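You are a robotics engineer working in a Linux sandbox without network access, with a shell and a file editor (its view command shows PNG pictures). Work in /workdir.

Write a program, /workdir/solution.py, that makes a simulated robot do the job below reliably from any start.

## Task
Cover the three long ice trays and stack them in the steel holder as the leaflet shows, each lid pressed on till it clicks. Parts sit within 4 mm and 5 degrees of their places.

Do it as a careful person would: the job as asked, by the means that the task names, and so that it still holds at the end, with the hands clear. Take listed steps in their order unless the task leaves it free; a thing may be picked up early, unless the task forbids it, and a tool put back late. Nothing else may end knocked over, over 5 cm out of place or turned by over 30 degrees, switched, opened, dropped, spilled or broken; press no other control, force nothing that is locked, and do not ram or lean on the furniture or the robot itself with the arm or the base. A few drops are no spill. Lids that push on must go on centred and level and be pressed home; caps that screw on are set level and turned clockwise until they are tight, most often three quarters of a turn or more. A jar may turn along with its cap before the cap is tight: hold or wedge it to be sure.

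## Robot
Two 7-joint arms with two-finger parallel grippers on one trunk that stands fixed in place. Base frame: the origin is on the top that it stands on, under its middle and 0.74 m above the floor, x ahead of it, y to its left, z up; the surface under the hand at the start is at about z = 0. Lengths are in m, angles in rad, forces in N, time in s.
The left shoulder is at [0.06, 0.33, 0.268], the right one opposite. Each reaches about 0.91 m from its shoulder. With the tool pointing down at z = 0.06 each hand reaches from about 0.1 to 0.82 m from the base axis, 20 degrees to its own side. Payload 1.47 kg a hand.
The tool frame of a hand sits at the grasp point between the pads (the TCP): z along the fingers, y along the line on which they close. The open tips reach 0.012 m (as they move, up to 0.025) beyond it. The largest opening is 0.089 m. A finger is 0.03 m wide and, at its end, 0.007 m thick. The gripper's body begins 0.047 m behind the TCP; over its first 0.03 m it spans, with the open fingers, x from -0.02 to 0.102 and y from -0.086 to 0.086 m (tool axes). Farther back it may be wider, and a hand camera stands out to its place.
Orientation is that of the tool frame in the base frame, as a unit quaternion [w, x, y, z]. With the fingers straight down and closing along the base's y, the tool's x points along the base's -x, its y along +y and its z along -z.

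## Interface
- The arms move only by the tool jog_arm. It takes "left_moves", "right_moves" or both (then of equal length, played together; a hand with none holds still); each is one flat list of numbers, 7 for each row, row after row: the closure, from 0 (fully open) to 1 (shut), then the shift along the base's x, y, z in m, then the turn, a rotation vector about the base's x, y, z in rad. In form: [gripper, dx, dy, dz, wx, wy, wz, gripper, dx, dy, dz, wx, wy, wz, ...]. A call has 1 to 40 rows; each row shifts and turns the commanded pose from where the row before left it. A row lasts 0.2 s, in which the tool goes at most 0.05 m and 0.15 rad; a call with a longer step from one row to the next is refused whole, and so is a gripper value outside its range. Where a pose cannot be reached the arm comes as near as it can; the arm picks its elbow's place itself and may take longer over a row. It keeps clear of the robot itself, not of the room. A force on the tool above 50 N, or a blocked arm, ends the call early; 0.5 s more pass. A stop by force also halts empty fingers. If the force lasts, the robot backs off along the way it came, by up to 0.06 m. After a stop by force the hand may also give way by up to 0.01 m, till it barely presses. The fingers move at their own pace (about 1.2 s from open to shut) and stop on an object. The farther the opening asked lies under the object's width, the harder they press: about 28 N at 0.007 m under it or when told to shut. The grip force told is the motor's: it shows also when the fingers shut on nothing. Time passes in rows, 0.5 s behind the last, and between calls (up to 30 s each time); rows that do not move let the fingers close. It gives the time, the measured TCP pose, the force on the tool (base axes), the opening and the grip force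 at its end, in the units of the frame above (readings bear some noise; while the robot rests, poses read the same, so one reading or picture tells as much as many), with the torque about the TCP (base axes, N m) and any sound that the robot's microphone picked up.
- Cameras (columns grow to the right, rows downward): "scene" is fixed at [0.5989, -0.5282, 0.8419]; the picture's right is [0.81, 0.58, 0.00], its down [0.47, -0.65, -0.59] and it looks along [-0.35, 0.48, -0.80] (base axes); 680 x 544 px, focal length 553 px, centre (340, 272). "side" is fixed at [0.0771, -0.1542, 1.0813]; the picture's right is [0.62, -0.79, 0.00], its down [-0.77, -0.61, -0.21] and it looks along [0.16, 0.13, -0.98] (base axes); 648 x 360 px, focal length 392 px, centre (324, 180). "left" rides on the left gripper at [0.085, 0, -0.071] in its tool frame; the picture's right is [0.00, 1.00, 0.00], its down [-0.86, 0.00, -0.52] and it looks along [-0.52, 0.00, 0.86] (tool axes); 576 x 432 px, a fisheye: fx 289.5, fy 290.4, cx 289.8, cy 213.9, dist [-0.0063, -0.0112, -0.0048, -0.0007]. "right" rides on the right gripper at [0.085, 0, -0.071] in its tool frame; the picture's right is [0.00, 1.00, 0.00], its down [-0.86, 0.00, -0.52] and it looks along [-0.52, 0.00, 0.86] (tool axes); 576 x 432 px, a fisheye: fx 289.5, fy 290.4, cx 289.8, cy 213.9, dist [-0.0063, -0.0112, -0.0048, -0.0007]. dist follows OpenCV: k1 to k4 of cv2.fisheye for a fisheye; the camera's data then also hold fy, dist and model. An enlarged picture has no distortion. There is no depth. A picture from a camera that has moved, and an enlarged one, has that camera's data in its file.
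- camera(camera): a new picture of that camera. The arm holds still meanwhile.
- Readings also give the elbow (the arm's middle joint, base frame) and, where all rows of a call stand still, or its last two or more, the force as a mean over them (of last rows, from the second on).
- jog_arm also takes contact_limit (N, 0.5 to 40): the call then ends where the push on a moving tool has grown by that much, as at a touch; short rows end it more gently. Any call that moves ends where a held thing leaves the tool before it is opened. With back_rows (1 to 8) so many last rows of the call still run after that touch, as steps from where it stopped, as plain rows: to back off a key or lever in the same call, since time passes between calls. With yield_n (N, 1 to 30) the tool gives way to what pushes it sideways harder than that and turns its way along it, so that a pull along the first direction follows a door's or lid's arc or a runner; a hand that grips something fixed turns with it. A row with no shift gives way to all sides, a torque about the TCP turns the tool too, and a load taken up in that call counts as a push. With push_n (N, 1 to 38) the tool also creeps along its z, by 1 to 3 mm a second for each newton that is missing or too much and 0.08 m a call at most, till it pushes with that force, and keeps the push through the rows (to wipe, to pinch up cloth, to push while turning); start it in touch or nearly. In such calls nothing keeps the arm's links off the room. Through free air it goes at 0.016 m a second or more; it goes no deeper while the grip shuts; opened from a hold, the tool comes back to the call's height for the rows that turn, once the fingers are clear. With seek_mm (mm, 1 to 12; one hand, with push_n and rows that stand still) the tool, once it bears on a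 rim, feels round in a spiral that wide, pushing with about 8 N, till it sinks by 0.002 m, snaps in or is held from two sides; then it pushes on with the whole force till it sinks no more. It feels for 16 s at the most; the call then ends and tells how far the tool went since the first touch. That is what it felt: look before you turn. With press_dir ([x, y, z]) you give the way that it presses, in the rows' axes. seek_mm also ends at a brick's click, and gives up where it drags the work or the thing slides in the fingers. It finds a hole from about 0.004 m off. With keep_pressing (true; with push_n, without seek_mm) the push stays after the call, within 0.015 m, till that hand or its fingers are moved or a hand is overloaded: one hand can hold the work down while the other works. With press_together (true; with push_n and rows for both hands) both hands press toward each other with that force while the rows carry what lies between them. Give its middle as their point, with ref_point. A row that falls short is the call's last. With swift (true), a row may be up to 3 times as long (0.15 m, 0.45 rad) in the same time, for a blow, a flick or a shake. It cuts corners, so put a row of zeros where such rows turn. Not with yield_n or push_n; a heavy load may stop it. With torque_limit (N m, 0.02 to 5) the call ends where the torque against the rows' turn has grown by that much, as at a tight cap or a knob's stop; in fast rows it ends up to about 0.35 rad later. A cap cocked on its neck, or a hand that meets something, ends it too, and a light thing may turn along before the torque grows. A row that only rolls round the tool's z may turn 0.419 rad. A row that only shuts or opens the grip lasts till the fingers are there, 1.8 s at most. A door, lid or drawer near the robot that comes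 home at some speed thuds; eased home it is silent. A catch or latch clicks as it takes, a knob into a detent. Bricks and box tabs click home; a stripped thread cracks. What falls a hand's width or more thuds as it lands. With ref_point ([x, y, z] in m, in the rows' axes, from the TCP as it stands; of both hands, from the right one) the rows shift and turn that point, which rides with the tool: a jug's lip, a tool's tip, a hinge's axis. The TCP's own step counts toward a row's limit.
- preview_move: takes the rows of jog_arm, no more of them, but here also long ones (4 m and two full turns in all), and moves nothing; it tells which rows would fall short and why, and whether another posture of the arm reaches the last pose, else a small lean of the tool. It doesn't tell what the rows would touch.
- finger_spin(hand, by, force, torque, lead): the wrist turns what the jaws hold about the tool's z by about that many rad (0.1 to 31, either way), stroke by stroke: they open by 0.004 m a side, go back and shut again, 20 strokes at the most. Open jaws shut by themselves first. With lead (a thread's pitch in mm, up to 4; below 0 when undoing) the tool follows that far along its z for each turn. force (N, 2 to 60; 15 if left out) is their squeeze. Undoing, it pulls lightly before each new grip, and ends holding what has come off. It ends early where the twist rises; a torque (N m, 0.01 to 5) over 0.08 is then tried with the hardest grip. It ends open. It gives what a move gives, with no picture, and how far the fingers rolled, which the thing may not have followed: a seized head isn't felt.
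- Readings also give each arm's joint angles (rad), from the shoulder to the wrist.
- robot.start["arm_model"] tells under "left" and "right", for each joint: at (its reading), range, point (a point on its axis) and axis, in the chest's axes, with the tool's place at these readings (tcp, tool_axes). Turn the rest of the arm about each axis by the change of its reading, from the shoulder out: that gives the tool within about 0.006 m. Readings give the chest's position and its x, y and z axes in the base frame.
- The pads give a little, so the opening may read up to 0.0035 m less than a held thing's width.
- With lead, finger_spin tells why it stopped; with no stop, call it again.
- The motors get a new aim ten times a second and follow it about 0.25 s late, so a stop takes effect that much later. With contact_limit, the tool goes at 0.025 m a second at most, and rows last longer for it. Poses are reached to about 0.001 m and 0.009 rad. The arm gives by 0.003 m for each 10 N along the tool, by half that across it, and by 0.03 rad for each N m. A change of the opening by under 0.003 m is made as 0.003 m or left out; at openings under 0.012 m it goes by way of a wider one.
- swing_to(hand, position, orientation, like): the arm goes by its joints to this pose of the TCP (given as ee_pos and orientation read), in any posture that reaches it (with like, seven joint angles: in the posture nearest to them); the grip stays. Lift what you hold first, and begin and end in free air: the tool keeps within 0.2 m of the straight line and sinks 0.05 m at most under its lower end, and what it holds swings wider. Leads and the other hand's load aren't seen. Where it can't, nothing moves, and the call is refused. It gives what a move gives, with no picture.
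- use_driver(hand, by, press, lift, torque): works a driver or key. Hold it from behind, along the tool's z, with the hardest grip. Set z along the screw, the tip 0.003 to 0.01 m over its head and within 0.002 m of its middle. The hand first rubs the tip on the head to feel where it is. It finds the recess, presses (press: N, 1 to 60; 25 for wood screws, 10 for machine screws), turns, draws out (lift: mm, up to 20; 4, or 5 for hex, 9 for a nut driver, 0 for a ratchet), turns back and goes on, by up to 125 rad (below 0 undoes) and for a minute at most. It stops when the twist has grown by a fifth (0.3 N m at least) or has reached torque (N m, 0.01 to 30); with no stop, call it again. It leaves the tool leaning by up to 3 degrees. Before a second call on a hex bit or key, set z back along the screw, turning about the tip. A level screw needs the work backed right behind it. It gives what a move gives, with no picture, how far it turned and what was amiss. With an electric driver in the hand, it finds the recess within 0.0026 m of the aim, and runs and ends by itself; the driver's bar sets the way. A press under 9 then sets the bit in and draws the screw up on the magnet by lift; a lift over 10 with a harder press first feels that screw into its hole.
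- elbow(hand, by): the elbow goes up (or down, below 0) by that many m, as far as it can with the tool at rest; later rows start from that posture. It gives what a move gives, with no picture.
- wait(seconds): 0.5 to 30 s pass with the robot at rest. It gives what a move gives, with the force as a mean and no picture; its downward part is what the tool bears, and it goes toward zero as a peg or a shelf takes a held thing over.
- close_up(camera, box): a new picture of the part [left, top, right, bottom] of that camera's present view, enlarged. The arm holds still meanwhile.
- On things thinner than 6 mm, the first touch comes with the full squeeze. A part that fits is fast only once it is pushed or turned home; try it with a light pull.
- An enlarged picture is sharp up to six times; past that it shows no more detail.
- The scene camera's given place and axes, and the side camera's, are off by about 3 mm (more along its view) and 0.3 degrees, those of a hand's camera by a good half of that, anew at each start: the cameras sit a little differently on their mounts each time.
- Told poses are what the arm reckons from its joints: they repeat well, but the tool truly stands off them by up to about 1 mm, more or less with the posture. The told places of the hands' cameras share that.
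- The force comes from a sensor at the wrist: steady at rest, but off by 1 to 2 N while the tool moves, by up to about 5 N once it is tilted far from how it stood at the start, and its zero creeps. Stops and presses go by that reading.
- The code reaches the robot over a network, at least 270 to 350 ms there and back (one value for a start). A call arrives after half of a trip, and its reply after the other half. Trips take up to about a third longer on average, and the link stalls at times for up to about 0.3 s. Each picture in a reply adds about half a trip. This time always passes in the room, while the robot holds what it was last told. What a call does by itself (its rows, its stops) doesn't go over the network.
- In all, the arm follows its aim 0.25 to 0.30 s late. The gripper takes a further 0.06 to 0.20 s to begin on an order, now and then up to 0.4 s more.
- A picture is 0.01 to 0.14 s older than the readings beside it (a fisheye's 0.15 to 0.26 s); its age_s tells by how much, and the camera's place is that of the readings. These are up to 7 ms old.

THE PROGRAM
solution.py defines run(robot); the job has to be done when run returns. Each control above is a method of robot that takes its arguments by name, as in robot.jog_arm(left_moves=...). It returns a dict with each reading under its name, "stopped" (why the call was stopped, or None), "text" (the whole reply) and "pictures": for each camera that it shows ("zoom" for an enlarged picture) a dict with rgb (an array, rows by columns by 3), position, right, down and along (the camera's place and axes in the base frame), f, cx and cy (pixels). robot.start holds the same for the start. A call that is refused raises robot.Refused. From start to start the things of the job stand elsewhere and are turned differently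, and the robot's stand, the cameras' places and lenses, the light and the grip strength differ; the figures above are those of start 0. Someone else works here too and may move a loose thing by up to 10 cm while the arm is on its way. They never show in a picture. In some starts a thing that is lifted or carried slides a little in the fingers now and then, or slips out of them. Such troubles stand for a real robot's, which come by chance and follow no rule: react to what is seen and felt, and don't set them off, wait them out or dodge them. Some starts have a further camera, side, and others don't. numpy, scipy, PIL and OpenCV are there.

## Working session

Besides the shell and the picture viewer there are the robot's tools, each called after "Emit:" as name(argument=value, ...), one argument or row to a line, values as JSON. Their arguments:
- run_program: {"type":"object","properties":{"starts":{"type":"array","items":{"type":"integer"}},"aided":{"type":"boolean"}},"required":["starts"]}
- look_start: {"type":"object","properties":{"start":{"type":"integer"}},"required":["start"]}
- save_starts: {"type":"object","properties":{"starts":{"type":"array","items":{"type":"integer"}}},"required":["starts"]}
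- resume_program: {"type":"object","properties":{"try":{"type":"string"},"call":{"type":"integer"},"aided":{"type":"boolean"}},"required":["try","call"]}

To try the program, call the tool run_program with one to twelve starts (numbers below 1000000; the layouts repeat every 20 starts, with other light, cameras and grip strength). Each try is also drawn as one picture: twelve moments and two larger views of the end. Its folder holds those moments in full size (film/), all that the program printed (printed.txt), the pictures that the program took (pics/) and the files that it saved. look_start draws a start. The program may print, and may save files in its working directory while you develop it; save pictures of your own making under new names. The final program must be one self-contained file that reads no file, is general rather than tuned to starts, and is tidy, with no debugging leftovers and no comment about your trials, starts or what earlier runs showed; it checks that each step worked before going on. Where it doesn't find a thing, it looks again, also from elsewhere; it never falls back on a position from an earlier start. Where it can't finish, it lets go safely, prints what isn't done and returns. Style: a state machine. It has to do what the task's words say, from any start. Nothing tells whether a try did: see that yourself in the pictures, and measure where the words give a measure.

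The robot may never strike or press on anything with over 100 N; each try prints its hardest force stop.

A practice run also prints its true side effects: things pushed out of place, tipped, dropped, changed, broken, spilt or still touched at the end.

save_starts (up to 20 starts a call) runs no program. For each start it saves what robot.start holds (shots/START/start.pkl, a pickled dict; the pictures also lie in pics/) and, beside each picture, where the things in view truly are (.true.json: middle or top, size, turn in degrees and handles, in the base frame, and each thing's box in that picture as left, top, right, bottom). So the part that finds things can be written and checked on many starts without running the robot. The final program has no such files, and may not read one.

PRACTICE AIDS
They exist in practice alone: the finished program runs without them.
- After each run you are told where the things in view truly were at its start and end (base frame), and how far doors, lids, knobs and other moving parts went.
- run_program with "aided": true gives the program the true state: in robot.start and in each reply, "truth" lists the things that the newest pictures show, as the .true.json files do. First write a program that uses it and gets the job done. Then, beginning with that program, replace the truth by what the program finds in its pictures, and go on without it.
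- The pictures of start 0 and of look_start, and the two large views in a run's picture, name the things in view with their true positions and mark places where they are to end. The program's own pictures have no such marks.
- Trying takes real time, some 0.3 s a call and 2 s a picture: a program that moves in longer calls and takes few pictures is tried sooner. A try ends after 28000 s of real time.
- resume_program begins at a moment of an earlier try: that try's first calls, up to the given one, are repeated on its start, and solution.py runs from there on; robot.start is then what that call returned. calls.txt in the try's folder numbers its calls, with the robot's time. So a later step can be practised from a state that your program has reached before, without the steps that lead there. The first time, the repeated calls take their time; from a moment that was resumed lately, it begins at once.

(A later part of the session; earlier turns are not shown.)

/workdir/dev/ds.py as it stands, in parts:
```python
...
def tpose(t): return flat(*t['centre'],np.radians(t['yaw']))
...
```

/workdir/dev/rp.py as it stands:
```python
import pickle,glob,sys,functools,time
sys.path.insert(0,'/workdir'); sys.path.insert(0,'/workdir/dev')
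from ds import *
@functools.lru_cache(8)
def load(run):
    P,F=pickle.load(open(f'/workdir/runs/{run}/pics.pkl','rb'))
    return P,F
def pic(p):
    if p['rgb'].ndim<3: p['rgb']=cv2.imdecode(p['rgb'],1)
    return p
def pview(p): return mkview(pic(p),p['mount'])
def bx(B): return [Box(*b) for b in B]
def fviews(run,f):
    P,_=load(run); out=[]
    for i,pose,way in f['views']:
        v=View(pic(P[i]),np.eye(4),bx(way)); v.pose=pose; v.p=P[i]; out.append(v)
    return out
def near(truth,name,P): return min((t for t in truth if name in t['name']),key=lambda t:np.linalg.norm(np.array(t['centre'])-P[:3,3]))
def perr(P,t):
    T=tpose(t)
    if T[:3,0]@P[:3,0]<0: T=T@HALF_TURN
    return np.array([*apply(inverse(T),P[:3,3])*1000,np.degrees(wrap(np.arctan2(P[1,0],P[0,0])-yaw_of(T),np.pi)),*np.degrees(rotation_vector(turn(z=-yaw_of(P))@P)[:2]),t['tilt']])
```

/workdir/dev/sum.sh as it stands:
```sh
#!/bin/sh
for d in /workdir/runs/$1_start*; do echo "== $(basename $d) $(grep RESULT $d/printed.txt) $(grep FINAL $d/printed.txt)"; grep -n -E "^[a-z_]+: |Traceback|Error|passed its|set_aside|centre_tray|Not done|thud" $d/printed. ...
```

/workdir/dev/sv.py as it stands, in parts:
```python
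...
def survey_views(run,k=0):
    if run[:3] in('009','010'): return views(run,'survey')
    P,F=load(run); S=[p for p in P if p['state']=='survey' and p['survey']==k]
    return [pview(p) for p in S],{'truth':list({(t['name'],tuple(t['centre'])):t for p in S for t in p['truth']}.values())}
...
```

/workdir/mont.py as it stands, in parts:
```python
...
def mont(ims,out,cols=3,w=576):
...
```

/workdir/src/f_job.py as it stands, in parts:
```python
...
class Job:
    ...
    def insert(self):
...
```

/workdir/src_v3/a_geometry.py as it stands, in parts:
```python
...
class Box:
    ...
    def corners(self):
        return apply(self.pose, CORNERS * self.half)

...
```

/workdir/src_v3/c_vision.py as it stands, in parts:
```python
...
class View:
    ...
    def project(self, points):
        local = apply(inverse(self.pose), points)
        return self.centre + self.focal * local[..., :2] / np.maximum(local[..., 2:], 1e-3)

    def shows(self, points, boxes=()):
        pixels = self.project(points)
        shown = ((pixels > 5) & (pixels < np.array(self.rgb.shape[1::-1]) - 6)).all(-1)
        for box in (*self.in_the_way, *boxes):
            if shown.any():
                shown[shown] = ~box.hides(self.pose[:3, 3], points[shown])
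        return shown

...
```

Emit:
run_program(
  starts=[46,47,48,49,50,51,52,53,54,55,56,57],
)

```text
start 46: the program ran to its end; ended at 479 s after 274 calls; force stops 0; side effects: none; picture: runs/021_start46/film.png
truly, at the start (base frame, m): steel freezer holder middle [0.376, 0.046, 0.065], turned -12.0 degrees; long black ice tray middle [0.307, 0.32, 0.028], turned -114.0 degrees; long red ice tray middle [0.382, 0.286, 0.028], turned -114.0 degrees; long teal ice tray middle [0.231, 0.355, 0.028], turned -114.0 degrees; long milky lid middle [0.266, -0.291, 0.022], turned -78.0 degrees; long milky lid middle [0.347, -0.286, 0.022], turned 98.0 degrees; long milky lid middle [0.435, -0.27, 0.022], turned 92.0 degrees; ice tray leaflet middle [0.619, 0.025, 0.133], turned -92.0 degrees; blue lid board middle [0.347, -0.274, 0.008], turned -78.0 degrees; blue tray board middle [0.307, 0.32, 0.006], turned -114.0 degrees
truly, at the end (base frame, m): steel freezer holder middle [0.376, 0.046, 0.065], turned -12.0 degrees; long black ice tray middle [0.376, 0.046, 0.028], turned 168.0 degrees; long red ice tray middle [0.377, 0.046, 0.071], turned 168.0 degrees; long teal ice tray middle [0.376, 0.047, 0.113], turned -12.0 degrees; long milky lid middle [0.376, 0.047, 0.132], turned -12.0 degrees; long milky lid middle [0.376, 0.046, 0.047], turned -12.0 degrees; long milky lid middle [0.377, 0.046, 0.089], turned -12.0 degrees; blue tray board middle [0.307, 0.32, 0.006], turned -114.0 degrees; blue lid board middle [0.347, -0.274, 0.008], turned -78.0 degrees

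start 47: the program ran to its end; ended at 842 s after 523 calls; force stops 0; side effects: none; picture: runs/021_start47/film.png
truly, at the start (base frame, m): steel freezer holder middle [0.319, 0.085, 0.065], turned -138.0 degrees; long black ice tray middle [0.372, 0.396, 0.028], turned -91.0 degrees; long red ice tray middle [0.455, 0.395, 0.028], turned -91.0 degrees; long teal ice tray middle [0.289, 0.397, 0.028], turned -91.0 degrees; long milky lid middle [0.233, -0.249, 0.022], turned -81.0 degrees; long milky lid middle [0.316, -0.237, 0.022], turned -81.0 degrees; long milky lid middle [0.432, -0.285, 0.016], turned 94.0 degrees; ice tray leaflet middle [0.615, 0.039, 0.133], turned -89.0 degrees; blue lid board middle [0.316, -0.237, 0.008], turned -81.0 degrees; blue tray board middle [0.372, 0.396, 0.006], turned -91.0 degrees
truly, at the end (base frame, m): steel freezer holder middle [0.319, 0.085, 0.065], turned -138.0 degrees; long black ice tray middle [0.32, 0.086, 0.028], turned -138.0 degrees; long red ice tray middle [0.32, 0.086, 0.071], turned -138.0 degrees; long teal ice tray middle [0.289, 0.397, 0.028], turned -91.0 degrees; long milky lid middle [0.232, -0.248, 0.022], turned -82.0 degrees; long milky lid middle [0.32, 0.086, 0.047], turned -138.0 degrees; long milky lid middle [0.332, -0.232, 0.022], turned -82.0 degrees; blue tray board middle [0.372, 0.396, 0.006], turned -91.0 degrees; blue lid board middle [0.314, -0.237, 0.008], turned -82.0 degrees

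start 48: the program ran to its end; ended at 490 s after 282 calls; force stops 0; side effects: none; picture: runs/021_start48/film.png
truly, at the start (base frame, m): steel freezer holder middle [0.353, -0.082, 0.065], turned 30.0 degrees; long black ice tray middle [0.329, 0.246, 0.028], turned -103.0 degrees; long red ice tray middle [0.41, 0.228, 0.028], turned -103.0 degrees; long teal ice tray middle [0.248, 0.264, 0.028], turned -103.0 degrees; long milky lid middle [0.246, -0.318, 0.022], turned -107.0 degrees; long milky lid middle [0.325, -0.342, 0.022], turned -107.0 degrees; long milky lid middle [0.405, -0.366, 0.022], turned -107.0 degrees; ice tray leaflet middle [0.61, -0.124, 0.133], turned -92.0 degrees; blue tray board middle [0.329, 0.246, 0.006], turned -103.0 degrees
truly, at the end (base frame, m): steel freezer holder middle [0.353, -0.082, 0.065], turned 30.0 degrees; long black ice tray middle [0.354, -0.082, 0.028], turned -150.0 degrees; long red ice tray middle [0.354, -0.081, 0.071], turned -150.0 degrees; long teal ice tray middle [0.354, -0.081, 0.113], turned -150.0 degrees; long milky lid middle [0.354, -0.081, 0.132], turned -150.0 degrees; long milky lid middle [0.354, -0.082, 0.047], turned -150.0 degrees; long milky lid middle [0.354, -0.081, 0.089], turned -150.0 degrees; blue lid board middle [0.325, -0.342, 0.008], turned -107.0 degrees; blue tray board middle [0.329, 0.246, 0.006], turned -103.0 degrees

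start 49: the program ran to its end; ended at 482 s after 282 calls; force stops 0; side effects: none; picture: runs/021_start49/film.png
truly, at the start (base frame, m): steel freezer holder middle [0.36, 0.051, 0.065], turned 174.0 degrees; long black ice tray middle [0.314, 0.273, 0.028], turned -90.0 degrees; long red ice tray middle [0.397, 0.272, 0.028], turned -90.0 degrees; long teal ice tray middle [0.231, 0.273, 0.028], turned -90.0 degrees; long milky lid middle [0.266, -0.31, 0.019], turned -92.0 degrees; long milky lid middle [0.375, -0.199, 0.017], turned 84.0 degrees; long milky lid middle [0.456, -0.323, 0.022], turned -92.0 degrees; blue lid board middle [0.373, -0.32, 0.008], turned -92.0 degrees; blue tray board middle [0.314, 0.273, 0.006], turned -90.0 degrees; ice tray leaflet middle [0.624, -0.048, 0.133], turned -90.0 degrees
truly, at the end (base frame, m): steel freezer holder middle [0.36, 0.051, 0.065], turned 174.0 degrees; long black ice tray middle [0.361, 0.05, 0.028], turned -6.0 degrees; long red ice tray middle [0.36, 0.05, 0.071], turned -6.0 degrees; long teal ice tray middle [0.361, 0.05, 0.113], turned 174.0 degrees; long milky lid middle [0.361, 0.05, 0.132], turned 174.0 degrees; long milky lid middle [0.36, 0.05, 0.089], turned -6.0 degrees; long milky lid middle [0.361, 0.05, 0.047], turned 174.0 degrees; blue lid board middle [0.373, -0.32, 0.008], turned -92.0 degrees; blue tray board middle [0.314, 0.273, 0.006], turned -90.0 degrees

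start 50: the program ran to its end; ended at 532 s after 324 calls; force stops 0; side effects: none; picture: runs/021_start50/film.png
truly, at the start (base frame, m): steel freezer holder middle [0.383, -0.094, 0.065], turned -1.0 degrees; long black ice tray middle [0.331, 0.158, 0.028], turned -81.0 degrees; long red ice tray middle [0.413, 0.171, 0.028], turned -81.0 degrees; long teal ice tray middle [0.249, 0.145, 0.028], turned -81.0 degrees; long milky lid middle [0.253, -0.295, 0.022], turned -112.0 degrees; long milky lid middle [0.33, -0.326, 0.022], turned -112.0 degrees; long milky lid middle [0.433, -0.415, 0.018], turned 97.0 degrees; ice tray leaflet middle [0.607, -0.104, 0.133], turned -90.0 degrees; blue tray board middle [0.331, 0.158, 0.006], turned -81.0 degrees; blue lid board middle [0.33, -0.326, 0.008], turned -112.0 degrees
truly, at the end (base frame, m): steel freezer holder middle [0.383, -0.094, 0.065], turned -1.0 degrees; long black ice tray middle [0.383, -0.095, 0.028], turned -1.0 degrees; long red ice tray middle [0.384, -0.094, 0.071], turned -1.0 degrees; long teal ice tray middle [0.385, -0.093, 0.113], turned -1.0 degrees; long milky lid middle [0.385, -0.093, 0.132], turned 179.0 degrees; long milky lid middle [0.383, -0.095, 0.047], turned 179.0 degrees; long milky lid middle [0.384, -0.094, 0.089], turned 179.0 degrees; blue lid board middle [0.33, -0.326, 0.008], turned -112.0 degrees; blue tray board middle [0.331, 0.158, 0.006], turned -81.0 degrees

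start 51: the program ran to its end; ended at 490 s after 277 calls; force stops 0; side effects: none; picture: runs/021_start51/film.png
truly, at the start (base frame, m): steel freezer holder middle [0.31, -0.024, 0.065], turned 134.0 degrees; long black ice tray middle [0.349, 0.222, 0.028], turned -91.0 degrees; long red ice tray middle [0.432, 0.221, 0.028], turned -91.0 degrees; long teal ice tray middle [0.266, 0.223, 0.028], turned -91.0 degrees; long milky lid middle [0.227, -0.466, 0.02], turned 122.0 degrees; long milky lid middle [0.319, -0.361, 0.022], turned -81.0 degrees; long milky lid middle [0.439, -0.407, 0.019], turned 84.0 degrees; blue lid board middle [0.319, -0.361, 0.008], turned -81.0 degrees; ice tray leaflet middle [0.6, -0.103, 0.133], turned -88.0 degrees; blue tray board middle [0.349, 0.222, 0.006], turned -91.0 degrees
truly, at the end (base frame, m): steel freezer holder middle [0.31, -0.024, 0.065], turned 134.0 degrees; long black ice tray middle [0.311, -0.024, 0.028], turned -46.0 degrees; long red ice tray middle [0.312, -0.024, 0.071], turned -46.0 degrees; long teal ice tray middle [0.312, -0.024, 0.113], turned -46.0 degrees; long milky lid middle [0.312, -0.024, 0.132], turned -46.0 degrees; long milky lid middle [0.311, -0.024, 0.047], turned 134.0 degrees; long milky lid middle [0.312, -0.024, 0.089], turned 134.0 degrees; blue lid board middle [0.319, -0.361, 0.008], turned -81.0 degrees; blue tray board middle [0.349, 0.222, 0.006], turned -91.0 degrees

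start 52: the program ran to its end; ended at 553 s after 337 calls; force stops 0; side effects: none; picture: runs/021_start52/film.png
truly, at the start (base frame, m): steel freezer holder middle [0.293, -0.097, 0.065], turned -36.0 degrees; long black ice tray middle [0.358, 0.192, 0.028], turned -83.0 degrees; long red ice tray middle [0.445, 0.18, 0.028], turned -84.0 degrees; long teal ice tray middle [0.275, 0.183, 0.028], turned -83.0 degrees; long milky lid middle [0.238, -0.354, 0.021], turned -73.0 degrees; long milky lid middle [0.452, -0.42, 0.018], turned -179.0 degrees; long milky lid middle [0.461, -0.252, 0.015], turned -92.0 degrees; blue lid board middle [0.343, -0.374, 0.008], turned -91.0 degrees; blue tray board middle [0.358, 0.192, 0.006], turned -83.0 degrees; ice tray leaflet middle [0.618, -0.071, 0.133], turned -90.0 degrees
truly, at the end (base frame, m): steel freezer holder middle [0.293, -0.097, 0.065], turned -36.0 degrees; long black ice tray middle [0.294, -0.097, 0.028], turned -36.0 degrees; long red ice tray middle [0.294, -0.096, 0.071], turned -36.0 degrees; long teal ice tray middle [0.295, -0.097, 0.113], turned -36.0 degrees; long milky lid middle [0.295, -0.097, 0.132], turned -36.0 degrees; long milky lid middle [0.294, -0.096, 0.089], turned -36.0 degrees; long milky lid middle [0.294, -0.097, 0.047], turned -36.0 degrees; blue lid board middle [0.343, -0.372, 0.008], turned -90.0 degrees; blue tray board middle [0.358, 0.192, 0.006], turned -83.0 degrees

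start 53: the program ran to its end; ended at 546 s after 310 calls; force stops 0; side effects: none; picture: runs/021_start53/film.png
truly, at the start (base frame, m): steel freezer holder middle [0.302, 0.077, 0.065], turned -158.0 degrees; long black ice tray middle [0.274, 0.306, 0.029], turned -112.0 degrees; long red ice tray middle [0.371, 0.302, 0.028], turned -111.0 degrees; long teal ice tray middle [0.215, 0.361, 0.028], turned -111.0 degrees; long milky lid middle [0.196, -0.149, 0.018], turned -152.0 degrees; long milky lid middle [0.321, -0.208, 0.022], turned 77.0 degrees; long milky lid middle [0.379, -0.255, 0.022], turned -106.0 degrees; ice tray leaflet middle [0.568, 0.094, 0.133], turned -91.0 degrees; blue tray board middle [0.293, 0.331, 0.006], turned -111.0 degrees; blue lid board middle [0.299, -0.233, 0.008], turned -106.0 degrees
truly, at the end (base frame, m): steel freezer holder middle [0.302, 0.077, 0.065], turned -158.0 degrees; long black ice tray middle [0.303, 0.076, 0.028], turned 22.0 degrees; long red ice tray middle [0.304, 0.077, 0.071], turned -159.0 degrees; long teal ice tray middle [0.305, 0.077, 0.113], turned 21.0 degrees; long milky lid middle [0.305, 0.077, 0.132], turned 21.0 degrees; long milky lid middle [0.304, 0.077, 0.089], turned 22.0 degrees; long milky lid middle [0.303, 0.076, 0.047], turned -158.0 degrees; blue tray board middle [0.293, 0.331, 0.006], turned -111.0 degrees; blue lid board middle [0.299, -0.233, 0.008], turned -106.0 degrees

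start 54: the program ran to its end; ended at 571 s after 344 calls; force stops 0; side effects: none; picture: runs/021_start54/film.png
truly, at the start (base frame, m): steel freezer holder middle [0.342, -0.102, 0.065], turned -143.0 degrees; long black ice tray middle [0.314, 0.218, 0.028], turned -80.0 degrees; long red ice tray middle [0.396, 0.232, 0.028], turned -80.0 degrees; long teal ice tray middle [0.233, 0.203, 0.028], turned -80.0 degrees; long milky lid middle [0.212, -0.393, 0.017], turned 38.0 degrees; long milky lid middle [0.343, -0.373, 0.022], turned -85.0 degrees; long milky lid middle [0.439, -0.334, 0.021], turned 100.0 degrees; ice tray leaflet middle [0.612, -0.13, 0.133], turned -89.0 degrees; blue lid board middle [0.343, -0.373, 0.008], turned -85.0 degrees; blue tray board middle [0.314, 0.218, 0.006], turned -80.0 degrees
truly, at the end (base frame, m): steel freezer holder middle [0.342, -0.102, 0.065], turned -143.0 degrees; long black ice tray middle [0.342, -0.101, 0.028], turned -143.0 degrees; long red ice tray middle [0.342, -0.102, 0.071], turned -143.0 degrees; long teal ice tray middle [0.342, -0.103, 0.113], turned -143.0 degrees; long milky lid middle [0.342, -0.103, 0.132], turned 37.0 degrees; long milky lid middle [0.342, -0.101, 0.047], turned 37.0 degrees; long milky lid middle [0.342, -0.102, 0.089], turned -144.0 degrees; blue lid board middle [0.341, -0.374, 0.008], turned -84.0 degrees; blue tray board middle [0.314, 0.218, 0.006], turned -80.0 degrees

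start 55: the program ran to its end; ended at 480 s after 275 calls; force stops 0; side effects: none; picture: runs/021_start55/film.png
truly, at the start (base frame, m): steel freezer holder middle [0.283, 0.057, 0.065], turned -150.0 degrees; long black ice tray middle [0.328, 0.298, 0.028], turned -91.0 degrees; long red ice tray middle [0.411, 0.296, 0.028], turned -91.0 degrees; long teal ice tray middle [0.245, 0.299, 0.028], turned -91.0 degrees; long milky lid middle [0.214, -0.277, 0.018], turned 132.0 degrees; long milky lid middle [0.35, -0.225, 0.022], turned -96.0 degrees; long milky lid middle [0.433, -0.234, 0.022], turned -96.0 degrees; blue lid board middle [0.35, -0.225, 0.008], turned -96.0 degrees; ice tray leaflet middle [0.602, 0.083, 0.133], turned -90.0 degrees; blue tray board middle [0.328, 0.298, 0.006], turned -91.0 degrees
truly, at the end (base frame, m): steel freezer holder middle [0.283, 0.057, 0.065], turned -150.0 degrees; long black ice tray middle [0.284, 0.058, 0.028], turned -150.0 degrees; long red ice tray middle [0.284, 0.058, 0.071], turned -150.0 degrees; long teal ice tray middle [0.284, 0.058, 0.113], turned 30.0 degrees; long milky lid middle [0.284, 0.058, 0.132], turned 29.0 degrees; long milky lid middle [0.284, 0.058, 0.047], turned -150.0 degrees; long milky lid middle [0.284, 0.058, 0.089], turned -150.0 degrees; blue tray board middle [0.328, 0.298, 0.006], turned -91.0 degrees; blue lid board middle [0.348, -0.229, 0.008], turned -95.0 degrees

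start 56: the program ran to its end; ended at 1747 s after 1144 calls; force stops 0; side effects: none; picture: runs/021_start56/film.png
truly, at the start (base frame, m): steel freezer holder middle [0.32, -0.09, 0.065], turned -99.0 degrees; long black ice tray middle [0.273, 0.186, 0.028], turned -91.0 degrees; long red ice tray middle [0.356, 0.184, 0.028], turned -91.0 degrees; long teal ice tray middle [0.19, 0.188, 0.028], turned -91.0 degrees; long milky lid middle [0.184, -0.385, 0.022], turned 85.0 degrees; long milky lid middle [0.285, -0.369, 0.022], turned -107.0 degrees; long milky lid middle [0.361, -0.404, 0.022], turned -103.0 degrees; ice tray leaflet middle [0.549, -0.034, 0.133], turned -91.0 degrees; blue lid board middle [0.28, -0.385, 0.008], turned -103.0 degrees; blue tray board middle [0.273, 0.186, 0.006], turned -91.0 degrees
truly, at the end (base frame, m): steel freezer holder middle [0.32, -0.09, 0.065], turned -99.0 degrees; long black ice tray middle [0.321, -0.089, 0.028], turned -99.0 degrees; long red ice tray middle [0.322, -0.089, 0.071], turned -98.0 degrees; long teal ice tray middle [0.323, -0.088, 0.113], turned -99.0 degrees; long milky lid middle [0.323, -0.088, 0.137], turned 81.0 degrees; long milky lid middle [0.322, -0.089, 0.089], turned -99.0 degrees; long milky lid middle [0.321, -0.089, 0.047], turned -98.0 degrees; blue lid board middle [0.28, -0.385, 0.007], turned -103.0 degrees; blue tray board middle [0.273, 0.186, 0.006], turned -91.0 degrees

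start 57: the program ran to its end; ended at 584 s after 337 calls; force stops 0; side effects: none; picture: runs/021_start57/film.png
truly, at the start (base frame, m): steel freezer holder middle [0.334, -0.003, 0.065], turned -20.0 degrees; long black ice tray middle [0.354, 0.265, 0.028], turned -79.0 degrees; long red ice tray middle [0.435, 0.281, 0.028], turned -79.0 degrees; long teal ice tray middle [0.272, 0.25, 0.028], turned -79.0 degrees; long milky lid middle [0.232, -0.211, 0.022], turned 70.0 degrees; long milky lid middle [0.321, -0.238, 0.022], turned -96.0 degrees; long milky lid middle [0.413, -0.31, 0.02], turned -114.0 degrees; blue tray board middle [0.354, 0.265, 0.006], turned -79.0 degrees; blue lid board middle [0.321, -0.238, 0.008], turned -96.0 degrees; ice tray leaflet middle [0.624, 0.011, 0.133], turned -91.0 degrees
truly, at the end (base frame, m): steel freezer holder middle [0.334, -0.003, 0.065], turned -20.0 degrees; long black ice tray middle [0.335, -0.003, 0.028], turned -20.0 degrees; long red ice tray middle [0.336, -0.003, 0.071], turned -20.0 degrees; long teal ice tray middle [0.337, -0.004, 0.113], turned -20.0 degrees; long milky lid middle [0.336, -0.003, 0.089], turned 160.0 degrees; long milky lid middle [0.335, -0.003, 0.047], turned 160.0 degrees; long milky lid middle [0.337, -0.004, 0.132], turned -20.0 degrees; blue tray board middle [0.354, 0.265, 0.006], turned -79.0 degrees; blue lid board middle [0.321, -0.238, 0.008], turned -96.0 degrees
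```

```bash
cd /workdir; dev/sum.sh 021 12 | cut -c1-130
```

```text
== 021_start46 RESULT 6 setbacks 0 cpu 24 FINAL []
== 021_start47 RESULT 3 setbacks 6 cpu 88 FINAL []
25:set_down: the part slipped out of the fingers
96:approach: the lid is not where it was
137:carry: the lid does not show in the hand as it should
139:[501s call 312] set_aside 3
140:set_aside: the part slipped out of the fingers
153:press_lid: there is no lid on the tray
247:carry: the right arm fell short
249:Not done: lid, teal tray, lid
== 021_start48 RESULT 6 setbacks 0 cpu 24 FINAL []
104:[397s call 229] centre_tray 4
== 021_start49 RESULT 6 setbacks 0 cpu 25 FINAL []
== 021_start50 RESULT 6 setbacks 1 cpu 39 FINAL []
114:insert: the part slipped out of the fingers
== 021_start51 RESULT 6 setbacks 0 cpu 25 FINAL []
== 021_start52 RESULT 6 setbacks 1 cpu 37 FINAL []
36:approach: the lid is not where it was
== 021_start53 RESULT 6 setbacks 0 cpu 25 FINAL []
113:[423s call 243] centre_tray 4
119:[441s call 254] centre_tray 4
== 021_start54 RESULT 6 setbacks 1 cpu 39 FINAL []
29:[125s call 85] centre_tray 0
99:pick: the part slipped out of the fingers
== 021_start55 RESULT 6 setbacks 0 cpu 24 FINAL []
== 021_start56 RESULT 5 setbacks 6 cpu 103 FINAL []
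111:pick: the part slipped out of the fingers
193:retake_lid: the lid does not go onto its seat
262:retake_lid: the lid does not go onto its seat
331:retake_lid: the lid does not go onto its seat
399:retake_lid: the lid does not go onto its seat
469:retake_lid: the lid does not go onto its seat
472:Not done: lid
== 021_start57 RESULT 6 setbacks 1 cpu 38 FINAL []
25:insert: the part slipped out of the fingers
```

```bash
cd /workdir; sed -n '18,27p;86,250p' runs/021_start47/printed.txt | cut -c1-190 | sed 's/ERR $//' | awk '/fit_held/{c++; if(c>3) next} !/fit_held/{c=0} {print}'; sed -n '104,165p' runs/021_start56/printed.txt | cut -c1-190
```

```text
     fit approach 0.87 moved [-0.4 -0.   0.  -0.   0.   0. ] 
[91s call 61] pick 0
[105s call 68] carry 0
     fit carry 0.92 moved [0.3 0.1 0.  0.  0.  0. ] 
     fit fit_held 0.90 moved [ 0.1  0.6 -0.8 -0.4 -0.  -0.1] 
[117s call 77] insert 0
[124s call 79] set_down 0
set_down: the part slipped out of the fingers
[126s call 81] recover 0
[136s call 85] survey 0
     jog {'contact_limit': 4} row 2 (left hand): the force on the tool changed by | heard None z 0.0839 [-0.3  0.1  0.1] F [-0.7 -0.5 -2. ] 0.046 26.3
[379s call 235] check_tray 2
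     fit measure_tray 0.85 moved [-0.5 -0.6  0.   0.   0.   0.2] 
[381s call 237] advance 3
[386s call 238] plan 3
     grasp right off [-0.  0. 11.] lean -0.00 open 0.074 True strain 0.66
[389s call 240] sight_holder 3
     fit measure_tray 0.83 moved [-0.1 -0.6 -0.1  0.   0.1  0.2] 
[395s call 242] approach 3
     fit approach 0.42 moved [-0.1 -1.   0.   0.   0.   0.3] 
approach: the lid is not where it was
[404s call 245] recover 3
[411s call 248] survey 3
       0.00 [319.1  84.2   0. ] 
      teal tray 0.77 [289.8 397.4  27.1] 
      lid 0.77 [ 430.1 -284.8   16.8] 
      lid 0.70 [ 232.6 -249.3   18.1] 
       0.72 [ 314.3 -237.5    0.6] 
       0.79 [372.8 396.5  -0.3] 
      TRUTH []
[455s call 298] plan 3
     grasp right off [-45.   0.  11.] lean -0.00 open 0.074 True strain 0.00
[475s call 300] sight_holder 3
     fit measure_tray 0.79 moved [ 0.3 -0.6 -0.1  0.  -0.   0.2] 
[480s call 302] approach 3
     fit approach 0.63 moved [-0.2 -1.9 -0.1  0.   0.   1. ] 
[489s call 305] pick 3
[498s call 309] carry 3
     fit carry 0.86 moved [ 0.1  1.4  0.   0.  -0.   0.1] 
     fit fit_held 0.04 moved [ 0.  -0.   0.9  0.  -0.3 -0. ] 
     fit fit_held 0.09 moved [-0.1  0.2 -2.9 -0.   0.9  0.1] 
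     fit fit_held 0.05 moved [-0.  -0.2 -3.   0.   1.1 -0.1] 
carry: the lid does not show in the hand as it should
[501s call 312] recover 3
[501s call 312] set_aside 3
set_aside: the part slipped out of the fingers
[508s call 314] recover 3
[515s call 317] survey 3
       0.00 [319.1  84.5   0. ] 
      teal tray 0.70 [289.5 397.3  27.2] 
      lid 0.68 [ 231.3 -248.    23. ] 
       0.75 [ 313.  -237.1    0.3] 
       0.67 [372.7 396.3  -0.7] 
      TRUTH []
[558s call 363] search_holder 3
[578s call 367] press_lid 3
     jog {'contact_limit': 3} row 12 (left hand): the force on the tool changed b | heard None z 0.1157 [-0.2 -0.5 13.7] F [ 0.7 -0.5 -0.7] 0.0204 0.0
     jog {'contact_limit': 3} row 2 (left hand): the force on the tool changed by | heard None z 0.1157 [ 0.7  0.1 13.7] F [ 0.7 -0.3  0.4] 0.0204 0.4
press_lid: there is no lid on the tray
[592s call 373] recover 3
[599s call 376] survey 3
       0.00 [319.  84.   0.] 
      teal tray 0.72 [289.8 397.2  26. ] 
      lid 0.69 [416.9 -92.5  13.9] 
      lid 0.68 [ 230.8 -248.4   17.7] 
       0.70 [ 312.5 -237.4    0.4] 
       0.74 [372.6 396.1  -1. ] 
      TRUTH []
[645s call 426] plan 3
     grasp right off [-14.   0.  11.] lean -0.00 open 0.074 True strain 0.00
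[663s call 428] sight_holder 3
     fit measure_tray 0.82 moved [ 0.2 -0.6 -0.2  0.  -0.1  0.2] 
[668s call 430] approach 3
     fit approach 0.49 moved [-0.5  0.1 -0.2 -0.   0.   0.1] 
[676s call 433] pick 3
[689s call 440] carry 3
     fit carry 0.89 moved [ 0.1  0.9  0.  -0.  -0.   0.1] 
     fit fit_held 0.75 moved [ 0.3  0.3 -0.2 -0.  -1.   0.1] 
     fit fit_held 0.72 moved [ 0.5  0.3  8.4 -0.  -1.1  0.1] 
     fit fit_held 0.74 moved [ 0.5  0.3 -1.3 -0.  -5.8  0.1] 
[699s call 449] insert 3
[704s call 451] set_down 3
     jog {'contact_limit': 4} row 5 (right hand): the force on the tool changed b | heard None z 0.1148 [ 0.1  0.1 12.8] F [-0.1 -0.7  1.7] 0.0388 1.8
     jog {'contact_limit': 4} row 3 (right hand): the force on the tool changed b | heard None z 0.1147 [-0.   0.1 12.7] F [-0.2 -0.4  1.5] 0.0388 1.9
[710s call 455] press_lid 3
     jog {'contact_limit': 3} row 12 (right hand): the force on the tool changed  | heard None z 0.1185 [13.9 -0.1 16.5] F [-0.3 -0.8  1.1] 0.0196 0.1
     jog {'contact_limit': 3} row 3 (right hand): the force on the tool changed b | heard None z 0.1185 [13.9 -0.1 16.5] F [-0.1 -0.6  0.6] 0.0196 0.0
     jog {'push_n': 10}  | heard None z 0.1183 [13.7 -0.2 16.3] F [-1.1 -2.7  9.9] 0.0196 0.6
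     jog {'push_n': 18}  | heard None z 0.1181 [13.7 -0.5 16.1] F [ 0.3 -3.  17.5] 0.02 1.0
     jog {'push_n': 25}  | heard None z 0.1181 [13.4 -0.9 16.1] F [ 0.  -3.5 23.6] 0.0204 1.8
     jog {'push_n': 32}  | heard None z 0.1179 [13.2 -1.4 15.9] F [-0.9 -6.  33.4] 0.0208 3.1
     jog {'push_n': 38}  | heard None z 0.1178 [13.  -2.1 15.8] F [-1.1 -5.8 36.9] 0.0212 4.1
[731s call 466] retake_lid 3
     jog {} row 3 (right hand): the held thing left the tool; t | heard None z 0.1312  F [-0.3 -0.1  0.2] 0.0196 0.0
[747s call 473] carry 3
     fit carry 0.88 moved [ 0.6  0.9  0.  -0.  -0.   0.2] 
     fit fit_held 0.72 moved [ 0.1 -0.3  3.5 -0.1 -0.7 -0.3] 
     fit fit_held 0.72 moved [ 0.1 -0.3 12.3 -0.1 -0.7 -0.3] 
     fit fit_held 0.71 moved [-0.7 -0.3  2.2 -0.1 -5.9 -0.3] 
[757s call 482] insert 3
[762s call 484] set_down 3
     jog {'contact_limit': 4} row 10 (right hand): the force on the tool changed  | heard None z 0.1027 [-0.7  0.   4.4] F [ 0.1 -0.7  0.5] 0.0532 27.3
     jog {'contact_limit': 4} row 3 (right hand): the force on the tool changed b | heard None z 0.1027 [-0.6  0.1  4.4] F [ 0.  -0.1  0.6] 0.0532 28.2
[772s call 491] press_lid 3
     jog {'contact_limit': 3} row 11 (right hand): the force on the tool changed  | heard None z 0.1185 [13.8  0.  20.2] F [ 0.1 -0.2  0.7] 0.02 0.0
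     jog {'contact_limit': 3} row 2 (right hand): the force on the tool changed b | heard None z 0.1186 [13.8 -0.3 20.3] F [-0.4 -0.4  0.7] 0.02 0.0
     jog {'push_n': 10}  | heard None z 0.1183 [13.7 -0.1 20. ] F [-0.7 -0.8  9.9] 0.02 0.1
     jog {'push_n': 18}  | heard None z 0.1180 [13.7 -0.6 19.7] F [-0.8 -4.  17.8] 0.0208 1.5
     jog {'push_n': 25}  | heard None z 0.1182 [13.2 -0.7 19.9] F [ 0.3 -2.3 21.8] 0.014 0.2
     jog {'push_n': 32}  | heard None z 0.1169 [12.9 -0.8 18.6] F [-0.7 -5.2 31. ] 0.0212 4.6
     jog {'push_n': 38}  | heard None z 0.1167 [12.8 -1.2 18.4] F [-0.1 -6.4 38.3] 0.022 6.3
[794s call 502] retake_lid 3
     jog {} row 3 (right hand): the held thing left the tool; t | heard None z 0.1312  F [-0.1 -0.4  0. ] 0.0188 0.1
[811s call 509] carry 3
carry: the right arm fell short
[815s call 513] give_up 3
Not done: lid, teal tray, lid
FINAL []
[400s call 235] plan 5
     grasp right off [14.  -0.   6.5] lean 0.35 open 0.074 True strain 0.77
[402s call 237] sight_holder 5
     fit measure_tray 0.78 moved [ 0.4 -0.2  0.1 -0.   0.1  0.2] ERR 
[405s call 239] approach 5
     fit approach 0.64 moved [ 0.4  0.1 -0.1 -0.   0.  -1.1] ERR 
[414s call 242] pick 5
pick: the part slipped out of the fingers
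[423s call 246] recover 5
[428s call 249] survey 5
       0.00 [319.9 -90.3   0. ] 
      lid 0.56 [ 252.5 -445.1   19.9] 
       0.82 [ 280.  -384.6    0.7] 
       0.81 [276.2 185.8  -0.7] 
      TRUTH []
[468s call 295] plan 5
     grasp right off [-30.   0.   7.] lean -0.00 open 0.074 True strain 0.00
[485s call 297] sight_holder 5
     fit measure_tray 0.86 moved [ 0.6 -0.2 -0.1  0.1  0.1  0.2] ERR 
[488s call 299] approach 5
     fit approach 0.82 moved [ 0.5 -1.1 -0.1  0.  -0.   0.1] ERR 
[497s call 302] pick 5
[506s call 306] carry 5
     fit carry 0.65 moved [ 0.1 -0.1 -0.  -0.   0.  -0.1] ERR 
     fit fit_held 0.81 moved [-1.4 -0.8  1.2  0.   0.5 -0.1] ERR 
[517s call 315] insert 5
[520s call 317] set_down 5
     jog {'contact_limit': 4} row 7 (right hand): the force on the tool changed b | heard None z 0.1573 [-0.4  0.5  9.7] F [-0.7  0.1  1.1] 0.0383 1.4
     jog {'contact_limit': 4} row 3 (right hand): the force on the tool changed b | heard None z 0.1568 [-0.3  0.4  9.2] F [-0.6  0.4 -0.2] 0.0505 27.7
[530s call 324] press_lid 5
     jog {'contact_limit': 3} row 12 (right hand): the force on the tool changed  | heard None z 0.1610 [31.9  0.7 13.4] F [-0.4  0.3  0. ] 0.0205 0.2
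     jog {'contact_limit': 3} row 3 (right hand): the force on the tool changed b | heard None z 0.1610 [31.9  0.8 13.4] F [-0.5  0.2  0.3] 0.0205 0.0
     jog {'push_n': 10}  | heard None z 0.1607 [31.4  1.  13.1] F [-1.4 -2.4 10.2] 0.0205 0.1
     jog {'push_n': 18}  | heard None z 0.1606 [31.   1.5 13. ] F [-2.3 -1.6 17.1] 0.0208 1.3
     jog {'push_n': 25}  | heard None z 0.1609 [30.5  0.2 13.3] F [-5.3 -2.5 24.5] 0.0125 6.9
     jog {'push_n': 32}  | heard None z 0.1595 [30.3  1.  11.9] F [-5.8 -3.5 31.6] 0.0215 4.7
     jog {'push_n': 38}  | heard None z 0.1593 [30.2  1.  11.7] F [-5.7 -4.4 37.3] 0.0224 6.6
[551s call 335] retake_lid 5
     jog {} row 3 (right hand): the held thing left the tool; t | heard None z 0.1808  F [-0.1  0.1 -0.4] 0.0191 0.0
[564s call 342] carry 5
     fit carry 0.63 moved [ 0.2 -0.1 -0.  -0.   0.   0.1] ERR 
     fit fit_held 0.89 moved [ 1.3 -0.2  4.8 -0.   0.2 -0. ] ERR 
[572s call 351] insert 5
[576s call 353] set_down 5
     jog {'contact_limit': 4} row 11 (right hand): the force on the tool changed  | heard None z 0.1489 [-0.6 -0.1  5. ] F [0.  0.6 0.5] 0.0531 28.1
     jog {'contact_limit': 4} row 4 (right hand): the force on the tool changed b | heard None z 0.1487 [-1.   0.2  4.8] F [0.2 0.8 0.1] 0.0531 28.0
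[586s call 360] press_lid 5
     jog {'contact_limit': 3} row 12 (right hand): the force on the tool changed  | heard None z 0.1613 [28.3  0.5 17.4] F [-0.7  0.1  0.4] 0.0195 0.0
     jog {'contact_limit': 3} row 3 (right hand): the force on the tool changed b | heard None z 0.1613 [28.3  0.6 17.4] F [-0.8 -0.1  0.5] 0.0195 0.5
     jog {'push_n': 10}  | heard None z 0.1610 [28.2  0.6 17.1] F [-1.2 -2.7 10.4] 0.0195 0.2
     jog {'push_n': 18}  | heard None z 0.1607 [28.   0.9 16.8] F [-2.7 -3.9 18.2] 0.0201 1.4
     jog {'push_n': 25}  | heard None z 0.1606 [27.9  0.9 16.7] F [-3.  -5.  24.3] 0.0205 2.2
     jog {'push_n': 32}  | heard None z 0.1602 [27.8  1.2 16.3] F [-4.  -5.8 31.7] 0.0208 3.4
     jog {'push_n': 38}  | heard None z 0.1601 [27.7  1.3 16.2] F [-4.5 -6.4 37.8] 0.0211 4.3
[608s call 372] retake_lid 5
     jog {} row 2 (right hand): the held thing left the tool; t | heard None z 0.1809  F [-0.3  0.3 -0.4] 0.0195 0.1
[620s call 379] carry 5
     fit carry 0.75 moved [ 0.3 -0.6 -0.  -0.   0.   0.1] ERR 
     fit fit_held 0.87 moved [ 2.2  0.1  4.1  0.   0.1 -0.2] ERR 
[630s call 388] insert 5
[632s call 390] set_down 5
     jog {'contact_limit': 4} row 11 (right hand): the force on the tool changed  | heard None z 0.1501 [-0.2  0.6  5.7] F [-0.3  0.7 -0.3] 0.0531 27.9
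```

```bash
cd /workdir; grep -c "heard pop" runs/021*/printed.txt | tr '\n' ' '; grep -h "^inject" runs/018*/printed.txt | grep tray | cut -c1-150; grep -l -E "^inject: .* tray .*, (89|90|91)" runs/018*/printed.txt; cat mont.py 2>/dev/null || cat dev/mont.py; tail -5 runs/021_start47/calls.txt | cut -c1-200; sed -n 508,514p runs/021_start47/calls.txt | cut -c1-250; python3 - <<'E'
import pickle,glob
s=pickle.load(open(glob.glob('/workdir/shots/*/start.pkl')[0],'rb'))
m=s['arm_model']['left']; print(m if not isinstance(m,dict) else {k:v for k,v in m.items()})
E
```

```text
runs/021_start46/printed.txt:0 runs/021_start47/printed.txt:0 runs/021_start48/printed.txt:0 runs/021_start49/printed.txt:0 runs/021_start50/printed.txt:0 runs/021_start51/printed.txt:0 runs/021_start52/printed.txt:0 runs/021_start53/printed.txt:0 runs/021_start54/printed.txt:0 runs/021_start55/printed.txt:0 runs/021_start56/printed.txt:0 runs/021_start57/printed.txt:0 inject: black tray carry [([0.351, -0.08, 0.033], 90)]
inject: black tray carry [([0.357, 0.142, 0.031], 0)]
inject: black tray carry [([0.373, 0.16, 0.035], 90)]
inject: black tray carry [([0.336, 0.089, 0.03], 1)]
inject: black tray carry [([0.309, -0.025, 0.029], 3)]
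inject: black tray pick [([0.273, 0.307, 0.028], 0)]
runs/018_start28/printed.txt
runs/018_start29/printed.txt
import sys,cv2,numpy as np
def mont(ims,out,cols=3,w=576):
    ims=[cv2.resize(i,(w,int(i.shape[0]*w/i.shape[1])),interpolation=cv2.INTER_AREA if w<i.shape[1] else cv2.INTER_CUBIC) for i in ims]
    rows=[]
    for k in range(0,len(ims),cols):
        r=ims[k:k+cols]; h=max(i.shape[0] for i in r)
        c=np.zeros((h,w*cols,3),np.uint8)
        for j,i in enumerate(r): c[:i.shape[0],j*w:(j+1)*w]=i
        rows.append(c)
    cv2.imwrite(out,np.vstack(rows))
if __name__=='__main__':
    mont([cv2.imread(f) for f in sys.argv[4:]],sys.argv[1],int(sys.argv[2]),int(sys.argv[3]))
519 832.7 s jog_arm
520 835.4 s jog_arm
521 838.5 s jog_arm
522 841.0 s jog_arm
523 841.5 s camera
508 807.7 s jog_arm
509 810.7 s jog_arm
510 812.0 s jog_arm
511 813.1 s jog_arm
512 814.2 s jog_arm
513 815.4 s jog_arm
514 815.8 s preview_move
{'at': [0.69202, -0.25779, -0.24731, 2.09125, -0.06458, 1.3001, -2.6714], 'range': [[-3.05433, 3.05433], [-2.02458, 2.05949], [-3.05433, 3.05433], [-0.05236, 3.15905], [-3.05433, 3.05433], [-1.65806, 3.10669], [-3.05433, 3.05433]], 'point': [[0.06, 0.33, 0.0], [0.06, 0.33, 0.0], [0.0025, 0.3777, 0.2834], [0.0486, 0.3561, 0.2963], [0.3636, 0.2018, 0.2796], [0.3636, 0.2018, 0.2796], [0.4314, 0.1673, 0.1827]], 'axis': [[0.0, 0.0, -1.0], [0.6381, 0.7699, 0.0], [0.1963, -0.1627, -0.967], [0.4365, 0.8976, -0.0624], [-0.8594, 0.4364, 0.2665], [0.4527, 0.8916, -0.0003], [-0.0007, 0.0006, 1.0]], 'slides': [False, False, False, False, False, False, False], 'tcp': [0.4315, 0.1672, 0.0329], 'tool_axes': [[-1.0, -0.0004, -0.0007], [-0.0004, 1.0, -0.0006], [0.0007, -0.0006, -1.0]]}
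```

```bash
cd /workdir/dev; cat > t1.py <<'E'
import sys; sys.path.insert(0,'/workdir/dev')
from sv import *
ims=[]
for run in ('018_start28','018_start29'):
    V,T=survey_views(run,1); t=[t for t in T['truth'] if 'ice tray' in t['name'] and t['tilt']>60][0]; print(t); n=0
    for v in V:
        C=Box(tpose(t),np.array([.1,.04,.03])).corners()
        if v.shows(C).sum()>=7 and n<4:
            u=v.project(C); lo=np.maximum(u.min(0),0).astype(int); hi=u.max(0).astype(int); c=(lo+hi)//2; r=max(hi-lo)//2
            im=cv2.getRectSubPix(np.ascontiguousarray(v.rgb[...,::-1]),(2*r,2*r),tuple(map(float,c))); ims.append(im); n+=1
mont(ims,'/tmp/a.png',4,300)
E
python3 t1.py
```

```text
{'name': 'long black ice tray', 'centre': [0.351, -0.08, 0.033], 'size': [0.172, 0.048, 0.04], 'yaw': -151.0, 'tilt': 90, 'foot_top_z': [0.008, 0.059]}Traceback (most recent call last):
  File "/workdir/dev/t1.py", line 5, in <module>
    V,T=survey_views(run,1); t=[t for t in T['truth'] if 'ice tray' in t['name'] and t['tilt']>60][0]; print(t); n=0
                               ~~~~~~~~~~~~~~~~~~~~~~~~~~~~~~~~~~~~~~~~~~~~~~~~~~~~~~~~~~~~~~~~~~~^^^
IndexError: list index out of range
```

View /tmp/a.png

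```text
The path /tmp/a.png does not exist. Please provide a valid path.
```

```bash
cd /workdir/dev; grep -E "inject|survey" ../runs/018_start29/printed.txt | cut -c1-100 | head -8; sed -i "s/for run in ('018_start28','018_start29'):/for run,k in (('018_start28',1),('018_start29',2)):/; s/survey_views(run,1)/survey_views(run,k)/" t1.py; python3 t1.py
```

```text
[8s call 4] survey 0
inject: black tray carry [([0.357, 0.142, 0.031], 0)]
[108s call 70] survey 0
inject: black tray carry [([0.373, 0.16, 0.035], 90)]
[211s call 139] survey 0
[288s call 195] survey 0
[363s call 251] survey 0
[440s call 307] survey 0
{'name': 'long black ice tray', 'centre': [0.351, -0.08, 0.033], 'size': [0.172, 0.048, 0.04], 'yaw': -151.0, 'tilt': 90, 'foot_top_z': [0.008, 0.059]}
{'name': 'long black ice tray', 'centre': [0.373, 0.16, 0.035], 'size': [0.172, 0.048, 0.04], 'yaw': -5.0, 'tilt': 90, 'foot_top_z': [0.011, 0.059]}
```

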